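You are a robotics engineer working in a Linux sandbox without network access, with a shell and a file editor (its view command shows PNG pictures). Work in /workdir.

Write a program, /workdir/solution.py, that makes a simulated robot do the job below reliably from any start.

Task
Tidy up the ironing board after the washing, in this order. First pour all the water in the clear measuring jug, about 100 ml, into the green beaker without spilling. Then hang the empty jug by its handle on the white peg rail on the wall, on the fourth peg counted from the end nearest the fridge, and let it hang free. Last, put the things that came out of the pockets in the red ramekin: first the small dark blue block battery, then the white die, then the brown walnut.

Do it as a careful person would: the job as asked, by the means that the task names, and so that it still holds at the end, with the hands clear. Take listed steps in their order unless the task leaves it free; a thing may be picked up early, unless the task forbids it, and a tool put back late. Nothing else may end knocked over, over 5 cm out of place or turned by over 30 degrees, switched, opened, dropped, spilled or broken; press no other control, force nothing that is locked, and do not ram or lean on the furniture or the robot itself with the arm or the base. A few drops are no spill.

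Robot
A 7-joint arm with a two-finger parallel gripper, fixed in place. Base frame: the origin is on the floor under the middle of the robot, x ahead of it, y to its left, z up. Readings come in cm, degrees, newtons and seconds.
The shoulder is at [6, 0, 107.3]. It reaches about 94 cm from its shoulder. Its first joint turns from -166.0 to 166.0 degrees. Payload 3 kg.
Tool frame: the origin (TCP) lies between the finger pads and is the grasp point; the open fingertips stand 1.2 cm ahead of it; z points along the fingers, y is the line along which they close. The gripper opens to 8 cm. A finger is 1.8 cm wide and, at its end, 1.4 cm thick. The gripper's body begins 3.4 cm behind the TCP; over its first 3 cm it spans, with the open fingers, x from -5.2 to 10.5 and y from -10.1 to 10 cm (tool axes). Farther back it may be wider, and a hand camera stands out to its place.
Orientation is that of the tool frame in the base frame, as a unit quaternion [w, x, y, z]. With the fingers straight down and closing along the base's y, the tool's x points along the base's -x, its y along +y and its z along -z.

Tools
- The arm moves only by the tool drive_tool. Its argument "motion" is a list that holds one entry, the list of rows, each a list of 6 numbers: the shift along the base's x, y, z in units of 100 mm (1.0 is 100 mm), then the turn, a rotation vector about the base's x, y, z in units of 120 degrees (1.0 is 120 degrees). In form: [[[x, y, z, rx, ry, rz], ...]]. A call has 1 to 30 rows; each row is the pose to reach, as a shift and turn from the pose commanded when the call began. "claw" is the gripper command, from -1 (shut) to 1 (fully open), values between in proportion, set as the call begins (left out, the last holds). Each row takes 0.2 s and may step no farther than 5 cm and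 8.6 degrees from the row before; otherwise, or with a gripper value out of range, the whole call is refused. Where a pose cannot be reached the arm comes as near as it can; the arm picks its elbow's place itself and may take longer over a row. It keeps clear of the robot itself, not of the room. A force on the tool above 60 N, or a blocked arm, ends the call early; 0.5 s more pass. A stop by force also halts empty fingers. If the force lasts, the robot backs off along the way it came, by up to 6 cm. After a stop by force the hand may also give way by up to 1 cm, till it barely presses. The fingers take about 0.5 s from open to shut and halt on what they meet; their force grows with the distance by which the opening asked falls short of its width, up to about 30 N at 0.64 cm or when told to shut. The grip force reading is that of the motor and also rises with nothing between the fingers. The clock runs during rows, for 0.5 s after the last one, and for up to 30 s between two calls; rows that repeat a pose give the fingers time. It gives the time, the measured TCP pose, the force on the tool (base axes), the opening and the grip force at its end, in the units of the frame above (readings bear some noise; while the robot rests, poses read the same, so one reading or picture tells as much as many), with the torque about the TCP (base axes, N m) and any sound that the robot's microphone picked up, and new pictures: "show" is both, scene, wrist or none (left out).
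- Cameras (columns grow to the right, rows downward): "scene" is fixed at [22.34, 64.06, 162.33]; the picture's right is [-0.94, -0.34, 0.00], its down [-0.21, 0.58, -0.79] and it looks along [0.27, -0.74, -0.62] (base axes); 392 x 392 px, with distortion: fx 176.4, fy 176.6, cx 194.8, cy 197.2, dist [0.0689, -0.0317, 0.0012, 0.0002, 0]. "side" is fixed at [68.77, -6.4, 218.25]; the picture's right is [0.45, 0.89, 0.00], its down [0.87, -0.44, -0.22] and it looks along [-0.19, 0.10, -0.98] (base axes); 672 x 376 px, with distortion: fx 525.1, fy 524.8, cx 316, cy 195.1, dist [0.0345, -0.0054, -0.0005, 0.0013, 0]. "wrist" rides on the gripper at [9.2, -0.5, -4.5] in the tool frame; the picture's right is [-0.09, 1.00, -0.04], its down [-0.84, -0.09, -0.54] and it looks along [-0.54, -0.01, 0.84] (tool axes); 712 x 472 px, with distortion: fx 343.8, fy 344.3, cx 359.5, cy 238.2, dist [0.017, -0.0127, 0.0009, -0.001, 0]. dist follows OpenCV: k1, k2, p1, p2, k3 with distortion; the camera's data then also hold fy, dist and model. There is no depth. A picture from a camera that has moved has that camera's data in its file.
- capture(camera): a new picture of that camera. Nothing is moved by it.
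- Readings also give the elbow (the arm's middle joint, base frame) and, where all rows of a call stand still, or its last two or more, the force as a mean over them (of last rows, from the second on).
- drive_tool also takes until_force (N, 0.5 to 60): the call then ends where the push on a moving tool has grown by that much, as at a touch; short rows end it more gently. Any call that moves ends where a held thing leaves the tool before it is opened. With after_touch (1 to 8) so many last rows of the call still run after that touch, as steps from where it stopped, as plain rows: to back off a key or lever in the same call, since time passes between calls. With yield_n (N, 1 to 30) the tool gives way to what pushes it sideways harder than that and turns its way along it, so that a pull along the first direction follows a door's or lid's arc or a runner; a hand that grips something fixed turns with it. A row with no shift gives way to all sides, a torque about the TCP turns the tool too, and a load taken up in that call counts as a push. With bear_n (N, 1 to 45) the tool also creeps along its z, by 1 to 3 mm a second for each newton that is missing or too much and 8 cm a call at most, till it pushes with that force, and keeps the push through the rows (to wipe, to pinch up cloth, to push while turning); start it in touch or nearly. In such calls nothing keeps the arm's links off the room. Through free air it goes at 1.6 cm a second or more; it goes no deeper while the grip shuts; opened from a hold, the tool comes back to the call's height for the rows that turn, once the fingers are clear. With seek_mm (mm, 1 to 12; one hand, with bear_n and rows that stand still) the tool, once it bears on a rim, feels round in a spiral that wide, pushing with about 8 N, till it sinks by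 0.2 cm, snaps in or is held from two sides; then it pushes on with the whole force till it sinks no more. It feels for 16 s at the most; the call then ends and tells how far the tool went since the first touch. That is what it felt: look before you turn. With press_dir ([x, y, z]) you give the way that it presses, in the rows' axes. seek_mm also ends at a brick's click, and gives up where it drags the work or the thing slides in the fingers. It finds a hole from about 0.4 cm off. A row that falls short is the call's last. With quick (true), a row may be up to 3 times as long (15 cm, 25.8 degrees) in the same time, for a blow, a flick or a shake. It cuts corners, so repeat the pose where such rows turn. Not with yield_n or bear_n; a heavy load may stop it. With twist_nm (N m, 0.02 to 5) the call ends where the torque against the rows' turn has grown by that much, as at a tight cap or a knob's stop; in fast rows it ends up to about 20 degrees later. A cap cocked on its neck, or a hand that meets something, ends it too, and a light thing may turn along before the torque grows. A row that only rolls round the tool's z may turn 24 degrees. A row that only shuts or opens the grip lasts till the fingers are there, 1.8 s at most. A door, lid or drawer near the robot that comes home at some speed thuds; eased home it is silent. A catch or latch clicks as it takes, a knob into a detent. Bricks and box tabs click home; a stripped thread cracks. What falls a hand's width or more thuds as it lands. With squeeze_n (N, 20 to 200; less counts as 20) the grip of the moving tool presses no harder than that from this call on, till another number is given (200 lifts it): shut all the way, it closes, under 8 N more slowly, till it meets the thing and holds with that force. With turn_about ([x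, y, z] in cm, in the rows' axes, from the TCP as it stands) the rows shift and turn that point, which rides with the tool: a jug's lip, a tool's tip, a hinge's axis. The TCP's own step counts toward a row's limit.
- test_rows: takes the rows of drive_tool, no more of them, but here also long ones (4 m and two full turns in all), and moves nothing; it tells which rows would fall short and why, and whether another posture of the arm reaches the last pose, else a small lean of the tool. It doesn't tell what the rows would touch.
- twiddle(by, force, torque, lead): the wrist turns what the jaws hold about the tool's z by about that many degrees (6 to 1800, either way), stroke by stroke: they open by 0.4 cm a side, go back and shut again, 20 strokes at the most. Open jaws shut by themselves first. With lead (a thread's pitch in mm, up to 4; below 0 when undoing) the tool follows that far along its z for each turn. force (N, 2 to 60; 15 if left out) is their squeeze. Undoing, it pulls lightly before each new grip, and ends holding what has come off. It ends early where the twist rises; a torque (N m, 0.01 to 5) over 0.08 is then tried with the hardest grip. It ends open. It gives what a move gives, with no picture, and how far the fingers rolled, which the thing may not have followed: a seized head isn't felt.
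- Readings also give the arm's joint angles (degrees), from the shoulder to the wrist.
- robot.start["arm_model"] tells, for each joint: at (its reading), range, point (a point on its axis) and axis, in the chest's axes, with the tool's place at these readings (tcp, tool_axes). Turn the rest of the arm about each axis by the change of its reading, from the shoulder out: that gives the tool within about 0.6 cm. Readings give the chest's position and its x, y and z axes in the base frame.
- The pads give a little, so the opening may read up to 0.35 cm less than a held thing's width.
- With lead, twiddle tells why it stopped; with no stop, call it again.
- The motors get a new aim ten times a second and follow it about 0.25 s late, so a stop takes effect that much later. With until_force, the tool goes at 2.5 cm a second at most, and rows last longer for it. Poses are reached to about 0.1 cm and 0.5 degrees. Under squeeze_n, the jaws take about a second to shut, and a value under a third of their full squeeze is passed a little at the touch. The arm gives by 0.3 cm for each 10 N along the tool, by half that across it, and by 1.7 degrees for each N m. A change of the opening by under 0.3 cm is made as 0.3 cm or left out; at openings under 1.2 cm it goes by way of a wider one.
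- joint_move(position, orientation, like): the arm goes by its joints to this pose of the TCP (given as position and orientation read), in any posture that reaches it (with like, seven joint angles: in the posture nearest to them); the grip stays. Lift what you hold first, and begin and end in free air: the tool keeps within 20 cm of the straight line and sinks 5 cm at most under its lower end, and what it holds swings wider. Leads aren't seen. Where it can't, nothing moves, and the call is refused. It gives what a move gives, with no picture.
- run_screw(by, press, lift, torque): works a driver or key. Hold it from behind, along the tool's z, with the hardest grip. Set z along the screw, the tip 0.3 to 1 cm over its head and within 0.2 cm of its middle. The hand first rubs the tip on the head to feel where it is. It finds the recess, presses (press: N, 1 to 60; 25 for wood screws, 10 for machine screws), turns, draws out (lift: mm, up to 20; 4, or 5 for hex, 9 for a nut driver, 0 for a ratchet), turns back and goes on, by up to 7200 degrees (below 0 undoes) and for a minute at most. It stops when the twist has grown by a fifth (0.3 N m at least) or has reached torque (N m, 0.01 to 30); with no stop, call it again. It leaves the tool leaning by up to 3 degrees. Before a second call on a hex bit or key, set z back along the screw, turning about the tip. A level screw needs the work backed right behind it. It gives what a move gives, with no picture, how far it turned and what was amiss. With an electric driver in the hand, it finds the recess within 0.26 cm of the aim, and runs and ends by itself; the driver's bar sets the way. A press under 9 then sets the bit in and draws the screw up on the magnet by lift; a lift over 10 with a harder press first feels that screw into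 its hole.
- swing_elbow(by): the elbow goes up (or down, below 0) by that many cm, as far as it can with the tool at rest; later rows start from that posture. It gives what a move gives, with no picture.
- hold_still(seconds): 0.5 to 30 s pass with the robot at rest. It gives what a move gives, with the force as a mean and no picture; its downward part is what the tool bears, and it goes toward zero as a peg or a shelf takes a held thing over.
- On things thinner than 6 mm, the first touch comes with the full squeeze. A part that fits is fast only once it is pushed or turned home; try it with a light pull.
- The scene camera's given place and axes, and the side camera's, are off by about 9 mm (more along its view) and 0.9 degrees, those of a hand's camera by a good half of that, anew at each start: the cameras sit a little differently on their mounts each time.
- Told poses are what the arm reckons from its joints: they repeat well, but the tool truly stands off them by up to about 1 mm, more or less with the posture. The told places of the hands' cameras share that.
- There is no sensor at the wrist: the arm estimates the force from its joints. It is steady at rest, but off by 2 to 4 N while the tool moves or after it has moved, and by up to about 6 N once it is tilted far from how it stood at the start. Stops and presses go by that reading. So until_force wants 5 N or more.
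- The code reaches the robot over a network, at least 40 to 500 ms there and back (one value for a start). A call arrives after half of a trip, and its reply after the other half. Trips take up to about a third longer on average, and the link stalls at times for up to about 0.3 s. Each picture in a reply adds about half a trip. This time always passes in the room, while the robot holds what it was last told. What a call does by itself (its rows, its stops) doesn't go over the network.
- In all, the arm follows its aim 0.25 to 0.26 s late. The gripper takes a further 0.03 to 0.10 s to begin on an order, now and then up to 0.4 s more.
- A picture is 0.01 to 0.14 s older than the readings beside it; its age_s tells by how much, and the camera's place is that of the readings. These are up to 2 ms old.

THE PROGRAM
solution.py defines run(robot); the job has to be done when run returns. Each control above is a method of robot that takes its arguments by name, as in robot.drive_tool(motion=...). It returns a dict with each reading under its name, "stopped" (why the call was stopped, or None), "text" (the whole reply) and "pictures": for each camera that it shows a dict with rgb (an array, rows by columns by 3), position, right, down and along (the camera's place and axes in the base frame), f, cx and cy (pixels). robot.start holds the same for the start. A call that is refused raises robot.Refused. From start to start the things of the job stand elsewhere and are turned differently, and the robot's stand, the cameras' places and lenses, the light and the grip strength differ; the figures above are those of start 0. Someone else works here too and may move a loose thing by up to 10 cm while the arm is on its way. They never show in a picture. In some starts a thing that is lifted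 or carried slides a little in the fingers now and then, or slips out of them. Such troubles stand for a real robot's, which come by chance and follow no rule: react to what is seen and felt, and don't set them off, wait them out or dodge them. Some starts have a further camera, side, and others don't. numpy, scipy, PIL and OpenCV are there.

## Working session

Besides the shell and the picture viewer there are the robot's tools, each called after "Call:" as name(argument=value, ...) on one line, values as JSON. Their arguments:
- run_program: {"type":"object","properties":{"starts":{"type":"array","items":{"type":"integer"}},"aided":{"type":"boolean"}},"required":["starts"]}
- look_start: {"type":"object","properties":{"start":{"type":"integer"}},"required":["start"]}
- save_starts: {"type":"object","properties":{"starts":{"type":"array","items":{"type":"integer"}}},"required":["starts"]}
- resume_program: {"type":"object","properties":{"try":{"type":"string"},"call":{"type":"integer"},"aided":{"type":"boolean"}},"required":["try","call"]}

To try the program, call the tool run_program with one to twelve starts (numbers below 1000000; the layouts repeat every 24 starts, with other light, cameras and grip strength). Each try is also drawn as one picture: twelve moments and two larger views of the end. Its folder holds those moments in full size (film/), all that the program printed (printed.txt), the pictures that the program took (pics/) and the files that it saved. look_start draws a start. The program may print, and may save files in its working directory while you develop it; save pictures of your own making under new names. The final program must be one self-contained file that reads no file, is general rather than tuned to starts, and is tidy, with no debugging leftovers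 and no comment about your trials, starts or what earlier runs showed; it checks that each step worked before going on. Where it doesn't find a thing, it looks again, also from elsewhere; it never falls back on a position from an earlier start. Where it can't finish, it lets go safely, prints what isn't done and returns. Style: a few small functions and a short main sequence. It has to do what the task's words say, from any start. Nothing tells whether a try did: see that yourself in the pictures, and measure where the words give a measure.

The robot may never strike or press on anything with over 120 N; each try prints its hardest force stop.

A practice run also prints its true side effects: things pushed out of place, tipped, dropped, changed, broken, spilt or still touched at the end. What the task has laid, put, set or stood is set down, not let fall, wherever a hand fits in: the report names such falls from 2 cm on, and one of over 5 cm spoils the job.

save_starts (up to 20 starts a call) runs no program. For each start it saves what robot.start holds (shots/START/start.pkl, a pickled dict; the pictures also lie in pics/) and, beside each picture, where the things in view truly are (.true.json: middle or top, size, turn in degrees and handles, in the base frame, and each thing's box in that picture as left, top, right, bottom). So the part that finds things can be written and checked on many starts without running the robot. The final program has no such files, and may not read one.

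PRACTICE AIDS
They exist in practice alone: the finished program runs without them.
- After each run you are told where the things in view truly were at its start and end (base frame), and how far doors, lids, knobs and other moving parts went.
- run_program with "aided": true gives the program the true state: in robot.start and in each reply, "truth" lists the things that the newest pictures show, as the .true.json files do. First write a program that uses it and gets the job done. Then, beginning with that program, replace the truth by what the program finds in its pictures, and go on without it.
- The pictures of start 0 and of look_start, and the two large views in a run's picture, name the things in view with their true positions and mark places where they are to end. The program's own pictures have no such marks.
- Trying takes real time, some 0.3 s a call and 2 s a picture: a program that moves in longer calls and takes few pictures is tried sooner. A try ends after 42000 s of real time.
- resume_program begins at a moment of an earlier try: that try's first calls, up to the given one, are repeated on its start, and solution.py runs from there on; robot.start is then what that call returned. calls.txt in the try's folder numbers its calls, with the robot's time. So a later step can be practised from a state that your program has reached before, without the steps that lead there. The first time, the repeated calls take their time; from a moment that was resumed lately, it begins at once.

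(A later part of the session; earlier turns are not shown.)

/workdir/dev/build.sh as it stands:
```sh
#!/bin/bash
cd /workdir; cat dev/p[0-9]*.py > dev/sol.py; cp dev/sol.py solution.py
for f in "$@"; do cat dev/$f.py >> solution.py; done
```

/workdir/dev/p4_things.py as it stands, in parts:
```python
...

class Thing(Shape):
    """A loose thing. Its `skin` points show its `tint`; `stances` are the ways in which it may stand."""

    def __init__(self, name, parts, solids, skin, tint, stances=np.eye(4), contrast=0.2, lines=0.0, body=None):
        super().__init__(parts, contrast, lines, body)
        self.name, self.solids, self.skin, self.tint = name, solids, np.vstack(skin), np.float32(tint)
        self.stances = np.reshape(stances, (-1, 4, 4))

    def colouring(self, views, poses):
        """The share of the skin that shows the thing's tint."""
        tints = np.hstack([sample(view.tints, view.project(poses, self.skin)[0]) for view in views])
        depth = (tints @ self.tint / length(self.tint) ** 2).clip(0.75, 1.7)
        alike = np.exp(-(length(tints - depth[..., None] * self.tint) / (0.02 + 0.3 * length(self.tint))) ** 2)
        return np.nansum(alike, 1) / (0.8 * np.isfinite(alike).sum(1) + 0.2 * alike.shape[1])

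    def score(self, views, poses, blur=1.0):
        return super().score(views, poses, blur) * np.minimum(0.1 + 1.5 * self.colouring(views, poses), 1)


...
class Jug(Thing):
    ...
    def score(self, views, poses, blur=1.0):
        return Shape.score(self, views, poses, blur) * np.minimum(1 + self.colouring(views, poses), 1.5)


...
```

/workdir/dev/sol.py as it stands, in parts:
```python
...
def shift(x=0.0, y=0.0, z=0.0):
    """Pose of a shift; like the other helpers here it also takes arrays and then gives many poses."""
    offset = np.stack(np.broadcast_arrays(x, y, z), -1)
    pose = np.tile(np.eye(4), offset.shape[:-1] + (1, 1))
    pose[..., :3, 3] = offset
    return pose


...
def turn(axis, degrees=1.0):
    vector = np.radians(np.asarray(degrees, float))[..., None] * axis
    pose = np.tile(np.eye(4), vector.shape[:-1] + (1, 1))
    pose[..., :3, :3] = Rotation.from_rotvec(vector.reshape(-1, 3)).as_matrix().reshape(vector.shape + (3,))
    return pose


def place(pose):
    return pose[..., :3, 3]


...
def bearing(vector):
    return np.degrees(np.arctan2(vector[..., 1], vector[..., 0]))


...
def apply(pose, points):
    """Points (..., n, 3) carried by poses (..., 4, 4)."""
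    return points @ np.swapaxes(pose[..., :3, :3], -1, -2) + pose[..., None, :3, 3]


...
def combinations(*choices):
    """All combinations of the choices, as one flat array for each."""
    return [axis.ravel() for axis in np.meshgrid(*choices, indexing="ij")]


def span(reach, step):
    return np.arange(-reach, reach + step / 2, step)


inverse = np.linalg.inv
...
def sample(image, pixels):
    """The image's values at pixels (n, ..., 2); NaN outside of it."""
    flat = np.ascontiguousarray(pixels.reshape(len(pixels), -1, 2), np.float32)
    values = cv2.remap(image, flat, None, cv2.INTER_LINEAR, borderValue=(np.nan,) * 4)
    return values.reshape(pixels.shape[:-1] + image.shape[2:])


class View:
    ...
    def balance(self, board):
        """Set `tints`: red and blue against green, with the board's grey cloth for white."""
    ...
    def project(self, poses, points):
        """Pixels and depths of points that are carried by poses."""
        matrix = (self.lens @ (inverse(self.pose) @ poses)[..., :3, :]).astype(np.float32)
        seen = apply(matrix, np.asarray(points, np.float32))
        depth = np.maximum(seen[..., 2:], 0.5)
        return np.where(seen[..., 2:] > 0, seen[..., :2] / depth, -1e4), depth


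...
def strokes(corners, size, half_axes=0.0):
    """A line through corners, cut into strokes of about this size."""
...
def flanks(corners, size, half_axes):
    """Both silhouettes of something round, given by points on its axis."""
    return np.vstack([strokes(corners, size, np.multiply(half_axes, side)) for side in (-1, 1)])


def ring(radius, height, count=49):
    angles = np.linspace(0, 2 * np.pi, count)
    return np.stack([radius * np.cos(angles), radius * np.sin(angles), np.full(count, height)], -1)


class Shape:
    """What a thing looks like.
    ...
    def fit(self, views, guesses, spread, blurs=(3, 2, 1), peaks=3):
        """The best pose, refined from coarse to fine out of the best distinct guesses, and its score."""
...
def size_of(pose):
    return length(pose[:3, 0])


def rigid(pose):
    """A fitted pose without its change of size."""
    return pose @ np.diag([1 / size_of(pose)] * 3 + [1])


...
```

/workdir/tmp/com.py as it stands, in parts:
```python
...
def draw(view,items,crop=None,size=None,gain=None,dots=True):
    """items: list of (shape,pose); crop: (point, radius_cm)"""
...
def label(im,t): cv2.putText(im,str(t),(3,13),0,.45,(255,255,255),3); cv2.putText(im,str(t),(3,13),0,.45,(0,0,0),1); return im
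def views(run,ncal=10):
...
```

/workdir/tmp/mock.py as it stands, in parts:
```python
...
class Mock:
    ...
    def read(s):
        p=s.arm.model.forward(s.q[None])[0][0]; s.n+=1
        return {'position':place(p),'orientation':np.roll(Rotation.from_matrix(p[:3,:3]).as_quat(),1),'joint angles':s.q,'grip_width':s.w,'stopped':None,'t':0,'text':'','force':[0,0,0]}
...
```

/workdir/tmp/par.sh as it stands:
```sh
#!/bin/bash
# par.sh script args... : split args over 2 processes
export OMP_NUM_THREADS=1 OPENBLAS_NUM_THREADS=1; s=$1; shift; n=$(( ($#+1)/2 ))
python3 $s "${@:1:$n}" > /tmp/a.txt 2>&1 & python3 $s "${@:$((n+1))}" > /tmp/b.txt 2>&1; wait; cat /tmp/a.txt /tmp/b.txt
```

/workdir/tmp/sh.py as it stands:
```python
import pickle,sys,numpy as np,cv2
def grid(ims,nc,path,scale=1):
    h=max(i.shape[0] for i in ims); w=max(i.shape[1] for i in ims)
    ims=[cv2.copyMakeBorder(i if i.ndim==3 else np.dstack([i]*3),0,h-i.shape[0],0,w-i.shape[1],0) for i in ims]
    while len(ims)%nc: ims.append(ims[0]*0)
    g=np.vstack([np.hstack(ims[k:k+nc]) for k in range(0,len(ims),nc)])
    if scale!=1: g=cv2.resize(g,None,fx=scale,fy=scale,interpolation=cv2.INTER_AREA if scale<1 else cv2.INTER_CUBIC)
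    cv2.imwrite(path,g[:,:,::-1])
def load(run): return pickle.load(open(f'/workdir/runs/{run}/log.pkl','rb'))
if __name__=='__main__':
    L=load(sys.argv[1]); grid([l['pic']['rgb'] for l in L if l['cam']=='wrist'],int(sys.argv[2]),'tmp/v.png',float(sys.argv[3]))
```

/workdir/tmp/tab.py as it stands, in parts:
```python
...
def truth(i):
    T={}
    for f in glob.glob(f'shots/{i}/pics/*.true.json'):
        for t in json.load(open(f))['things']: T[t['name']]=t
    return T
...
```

View /workdir/tmp/v.png

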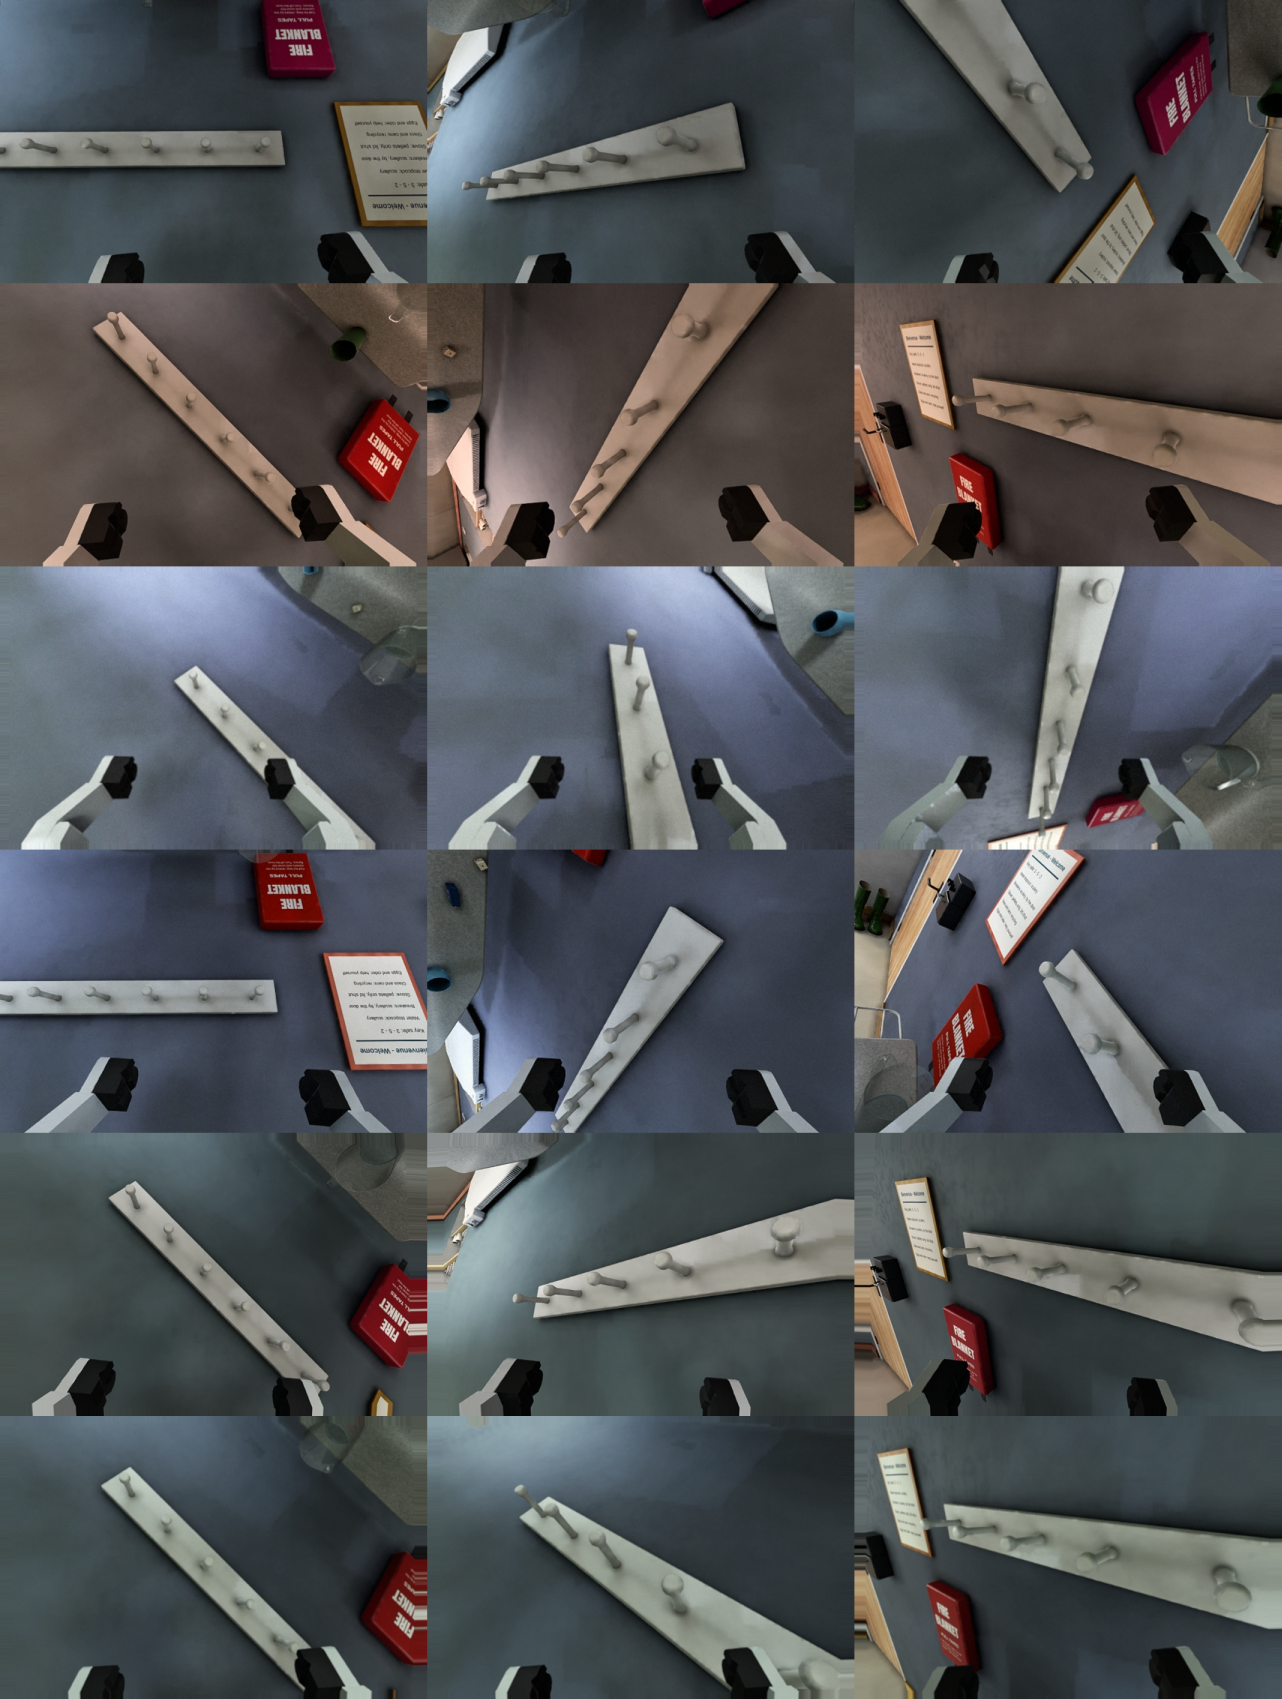

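```bash
cd /workdir
python3 - <<'EOF'
s=open('dev/p4_things.py').read()
s=s.replace('''class Thing(Shape):''','''PEG_PLACES = shift(12.5 * np.arange(2.5, -3, -1))
PEG_SLOPE = -0.1
PEG = Shape([flanks([(0, y, PEG_SLOPE * y) for y in (1.8, 6)], 1.4, 0.65),
             strokes(apply(turn(X, 90), ring(0.3, 0)), 0.2, (-0.8, -0.8, -0.8))], 0.08)
PLATE = Shape([strokes([(x, 7.4, -5.7), (x, 7.4, 3)], 2) for x in (-37.5, 37.5)] +
              [strokes([(-37.5, 7.4, z), (37.5, 7.4, z)], 9) for z in (-5.7, 3)], 0.4)
RAIL = Shape([PLATE.outline] + [PEG.outline + np.r_[peg, 0, 0, 0] for peg in place(PEG_PLACES)], 0.1)


def find_rail(views, board):
    """The pose of the rail on the wall behind the board, and how well it fits."""
    poses = board @ shift(*combinations(span(60, 2), np.arange(12, 25, 2), np.arange(30, 76, 1.5)))
    pose, _ = PLATE.fit(views, poses, (1.5, 1.5, 1, 0, 0, 1, 0.015), (5, 3, 2), 4)
    return RAIL.fit(views, pose @ shift(*combinations(span(3, 0.5), span(2, 0.5), span(1, 0.5))),
                    (0.4, 0.4, 0.3, 0, 0, 0.7, 0.01), (2, 2, 1))


class Thing(Shape):''')
open('dev/p4_things.py','w').write(s)
EOF
dev/build.sh; cat > tmp/t13.py <<'EOF'
from com import *
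BB=pickle.load(open('tmp/boards2.pkl','rb')); ims=[]; im2=[]; RR={}
for i in range(13):
    V=views(f'010_start{i}',30); R=[v for v in V if v.tag=='rail']; t=time.time(); p,s=find_rail(R,BB[i]); q=inverse(BB[i])@p
    p1,s1=find_rail(R[:1],BB[i]); RR[i]=p
    k=rigid(p@PEG_PLACES[3]); k2,s2=PEG.fit(R,k,(.15,.15,.15,0,0,0,0),(1,1),1)
    print(i,place(q),round(bearing(q[:3,0]),1),size_of(p).round(3),s.round(2),'one',place(inverse(p)@p1),s1.round(2),'peg',place(inverse(k)@k2),PEG.score(R,p@PEG_PLACES),PEG.score(R,p[None]))
    sc=5; gx,gz=np.meshgrid(np.arange(-75,65,1/sc),np.arange(70,0,-1/sc)); F=BB[i]@shift(y=place(q)[1]+7)
    with np.errstate(all='ignore'): a=np.nanmedian([sample(np.exp(v.log)-12,v.project(F,np.stack([gx,0*gx,gz],-1).reshape(-1,3))[0].reshape(*gx.shape,2)) for v in V[:3]+R],0)
    ims.append(label(np.clip(np.nan_to_num(a)*1.5,0,255).astype(np.uint8),i))
    if i in (0,1,4,6,7,12): im2+=[draw(v,[(PEG,k2)],(place(k@shift(y=3)),7),260) for v in R[1:]]
pickle.dump(RR,open('tmp/rails.pkl','wb')); grid(ims,4,'tmp/v.png',.55); grid(im2,6,'tmp/v2.png')
EOF
python3 tmp/t13.py 2>&1 | grep -v -i "warn\|nanmedian"
```

```text
0 [22.25 15.94 56.11] 0.4 1.005 0.54 one [-1.2  -1.96  0.84] 0.55 peg [-0.01 -0.12 -0.09] [0.5  0.64 0.56 0.53 0.51 0.5 ] [0.15]
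1 [ 1.25 16.12 56.01] 0.0 1.002 0.51 one [ 0.24  1.02 -0.57] 0.54 peg [-0.03 -0.55  0.  ] [0.57 0.53 0.55 0.49 0.47 0.42] [0.11]
2 [10.36 25.66 56.24] -0.5 0.973 0.53 one [0. 0. 0.] 0.53 peg [ 0.37 -0.06 -0.27] [0.78 0.57 0.4  0.44 0.34 0.48] [0.09]
3 [10.14 28.07 55.72] -0.3 1.012 0.5 one [-0.63 -1.25  0.59] 0.51 peg [ 0.09 -0.22 -0.06] [0.63 0.52 0.45 0.45 0.41 0.48] [0.15]
4 [-1.63 15.76 55.62] -0.2 1.015 0.47 one [ 0.27 -2.16  0.43] 0.43 peg [ 0.15  0.44 -0.13] [0.54 0.48 0.41 0.43 0.48 0.39] [0.21]
5 [-6.38 15.73 56.07] -0.4 0.999 0.55 one [ 0.3  -1.09  0.51] 0.59 peg [0.01 0.05 0.01] [0.58 0.54 0.51 0.47 0.46 0.62] [0.12]
6 [20.45 15.47 55.96] -0.3 0.986 0.5 one [-0.71 -1.33  0.57] 0.53 peg [0.03 0.01 0.01] [0.   0.53 0.56 0.52 0.48 0.52] [0.19]
7 [-4.86 15.84 56.06] -0.4 1.002 0.53 one [ 0.09 -0.77  0.41] 0.52 peg [-0.    0.5  -0.08] [0.6  0.57 0.47 0.49 0.5  0.46] [0.11]
8 [ 0.03 15.93 55.84] -0.0 1.002 0.51 one [ 0.27  0.58 -0.33] 0.57 peg [ 0.16  0.12 -0.19] [0.57 0.48 0.47 0.5  0.51 0.53] [0.16]
9 [-1.6  15.83 55.75] -0.4 0.999 0.52 one [-0.33  0.6  -0.25] 0.52 peg [ 0.09 -0.18 -0.02] [0.63 0.55 0.48 0.47 0.47 0.48] [0.15]
10 [31.05 15.82 55.91] 0.0 0.996 0.45 one [-0.32 -0.34  0.17] 0.5 peg [-0.03  0.19 -0.06] [0.   0.15 0.43 0.52 0.43 0.49] [0.14]
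11 [15.38 15.65 55.81] 0.0 1.001 0.54 one [-0.74 -0.86  0.5 ] 0.54 peg [ 0.03 -0.04 -0.06] [0.6  0.62 0.55 0.52 0.47 0.46] [0.15]
12 [-5.9  15.98 55.88] 0.2 1.005 0.48 one [ 0.07  0.21 -0.28] 0.46 peg [-0.05 -0.07 -0.18] [0.56 0.49 0.43 0.45 0.4  0.38] [0.12]
```

View /workdir/tmp/v.png

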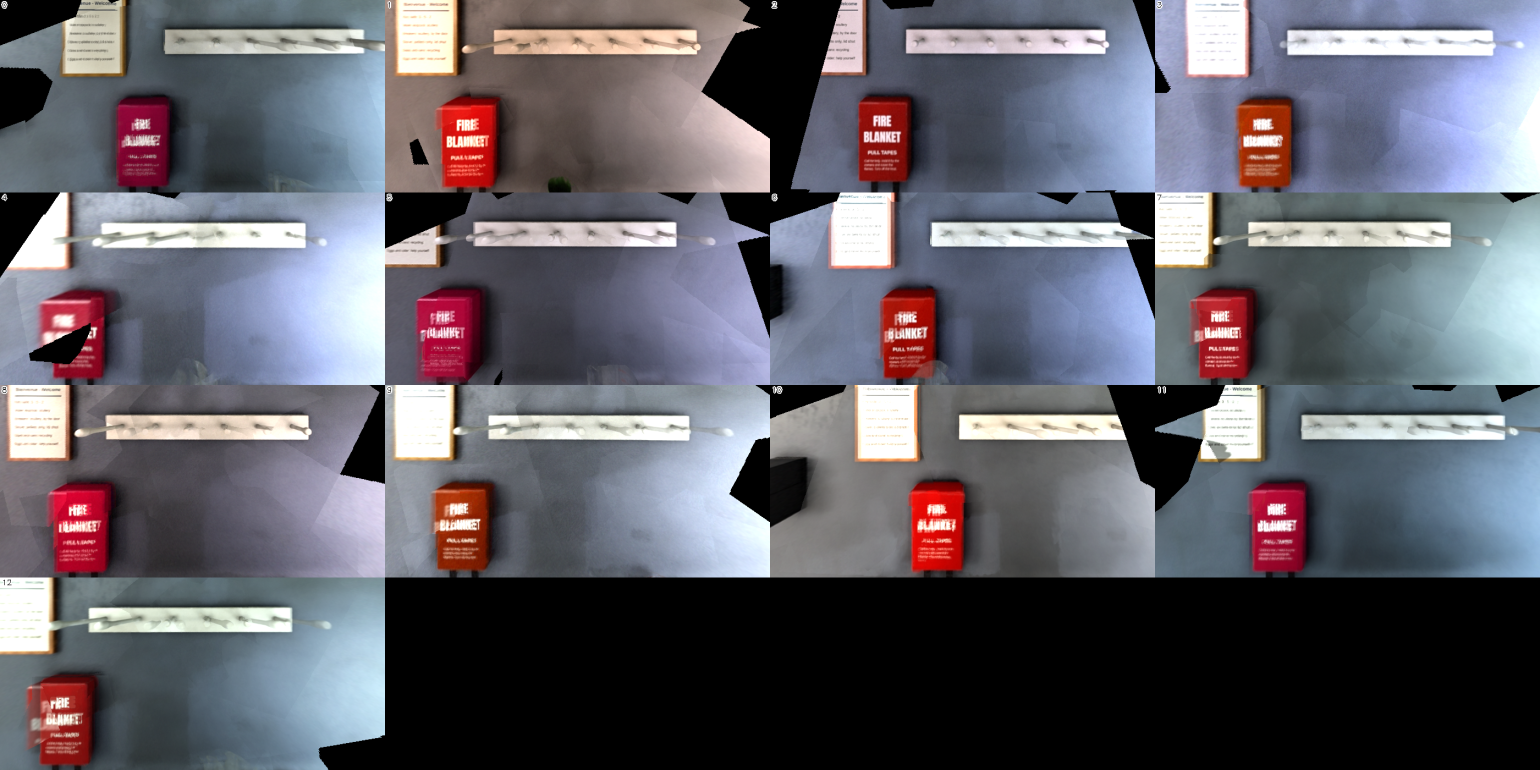

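View /workdir/tmp/v2.png

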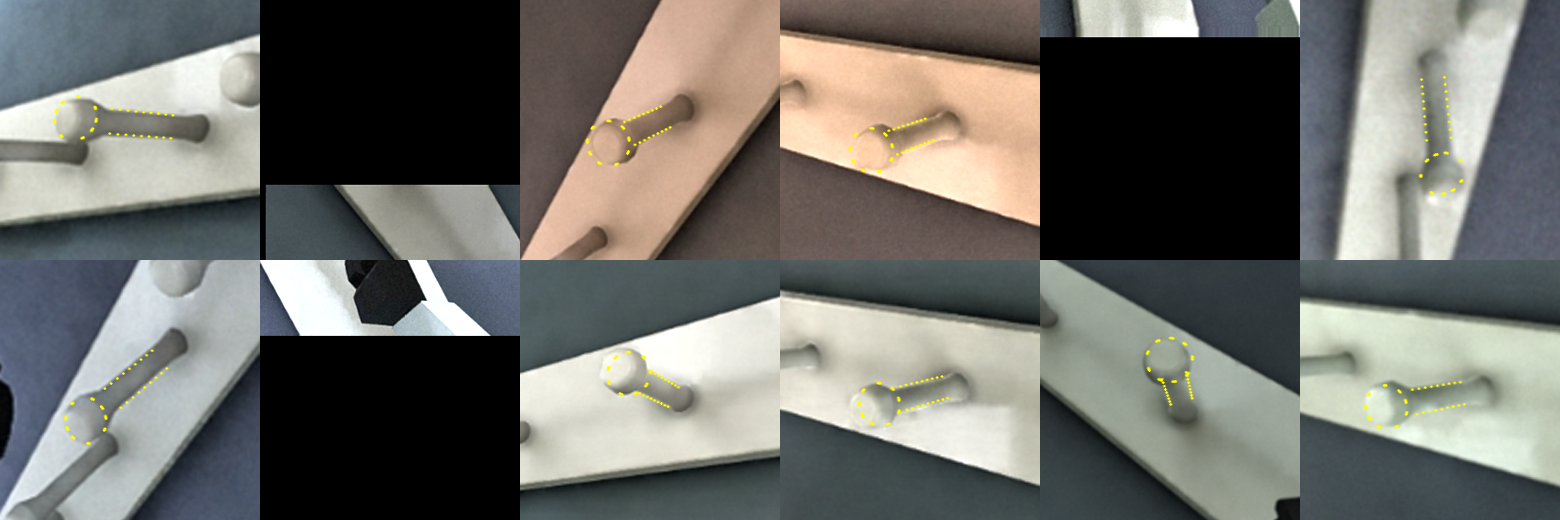

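```bash
cd /workdir
cat > tmp/t14.py <<'EOF'
from com import *
RR=pickle.load(open('tmp/rails.pkl','rb')); I=(0,1,3,5,6,7,8,9,11,12)
D={i:[v for v in views(f'010_start{i}',30) if v.tag=='rail'] for i in I}
def make(pitch,slope,r,k,ky,y,zb,zt,xe):
    peg=np.vstack([flanks([(0,q,slope*q) for q in (1.8,6)],1.4,r),strokes(apply(shift(y=ky)@turn(X,90),ring(.3,0)),.2,(.3-k,)*3)])
    pl=[strokes([(x,y,zb),(x,y,zt)],2) for x in (-xe,xe)]+[strokes([(-xe,y,z),(xe,y,z)],9) for z in (zb,zt)]
    return Shape(pl+[peg+np.r_[pitch*u,0,0,0,0,0] for u in np.arange(2.5,-3,-1)],.1)
x=np.array([12.5,-.1,.65,1.1,0,7.4,-5.7,3,36.5]); st=np.array([.02,.01,.02,.03,0,.1,.1,.1,.2]); P={i:rigid(RR[i]) for i in I}
for it in range(6):
    for j in range(len(x)):
        c=[x+np.eye(len(x))[j]*st[j]*k for k in range(-4,5)]; x=c[np.argmax([np.mean([make(*q).score(D[i],P[i][None])[0] for i in I]) for q in c])]
    S=make(*x); F={i:S.fit(D[i],P[i],(.15,.15,.15,0,0,.3,0),(1,1),1) for i in I}; P={i:F[i][0] for i in I}; print(x,np.mean([f[1] for f in F.values()]).round(4))
BB=pickle.load(open('tmp/boards2.pkl','rb')); print(np.array([place(inverse(BB[i])@P[i]) for i in I]).T, place(P[8]@PEG_PLACES[3]))
V=views('010_start10',30)
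for v in V[3:]:
    v.balance(BB[10]); t=sample(v.tints,v.project(np.eye(4),np.array([v.truth['walnut']['centre']]))[0][None])[0,0]
    if np.isfinite(t[0]): print(t,end='')
EOF
python3 tmp/t14.py
```

```text
[12.52 -0.11  0.63  1.13  0.    7.1  -5.7   3.4  37.1 ] 0.5279
[12.52 -0.12  0.59  1.16  0.    7.2  -5.7   3.4  37.3 ] 0.5369
[12.52 -0.12  0.59  1.16  0.    7.3  -5.8   3.4  37.3 ] 0.538
[12.52 -0.12  0.59  1.16  0.    7.3  -5.8   3.4  37.3 ] 0.538
[12.52 -0.12  0.59  1.19  0.    7.3  -5.8   3.4  37.3 ] 0.5386
[12.52 -0.12  0.59  1.19  0.    7.3  -5.8   3.4  37.3 ] 0.5387
[[22.26  1.28 10.22 -6.33 20.87 -4.84  0.18 -1.59 15.34 -5.86]
 [16.06 16.17 27.88 15.84 15.71 15.9  16.   16.06 15.72 15.99]
 [56.14 56.   55.89 56.05 55.88 56.05 55.85 55.77 55.93 55.83]] [ 36.97  59.94 144.5 ]
[ 0.38 -0.87][ 0.41 -0.97][ 0.36 -0.8 ][ 0.39 -0.89][ 0.39 -0.91][ 0.23 -0.53][ 0.41 -0.86][ 0.32 -0.85][ 0.4  -0.89][ 0.4  -0.89][ 0.41 -0.94][ 0.04 -0.02]
```

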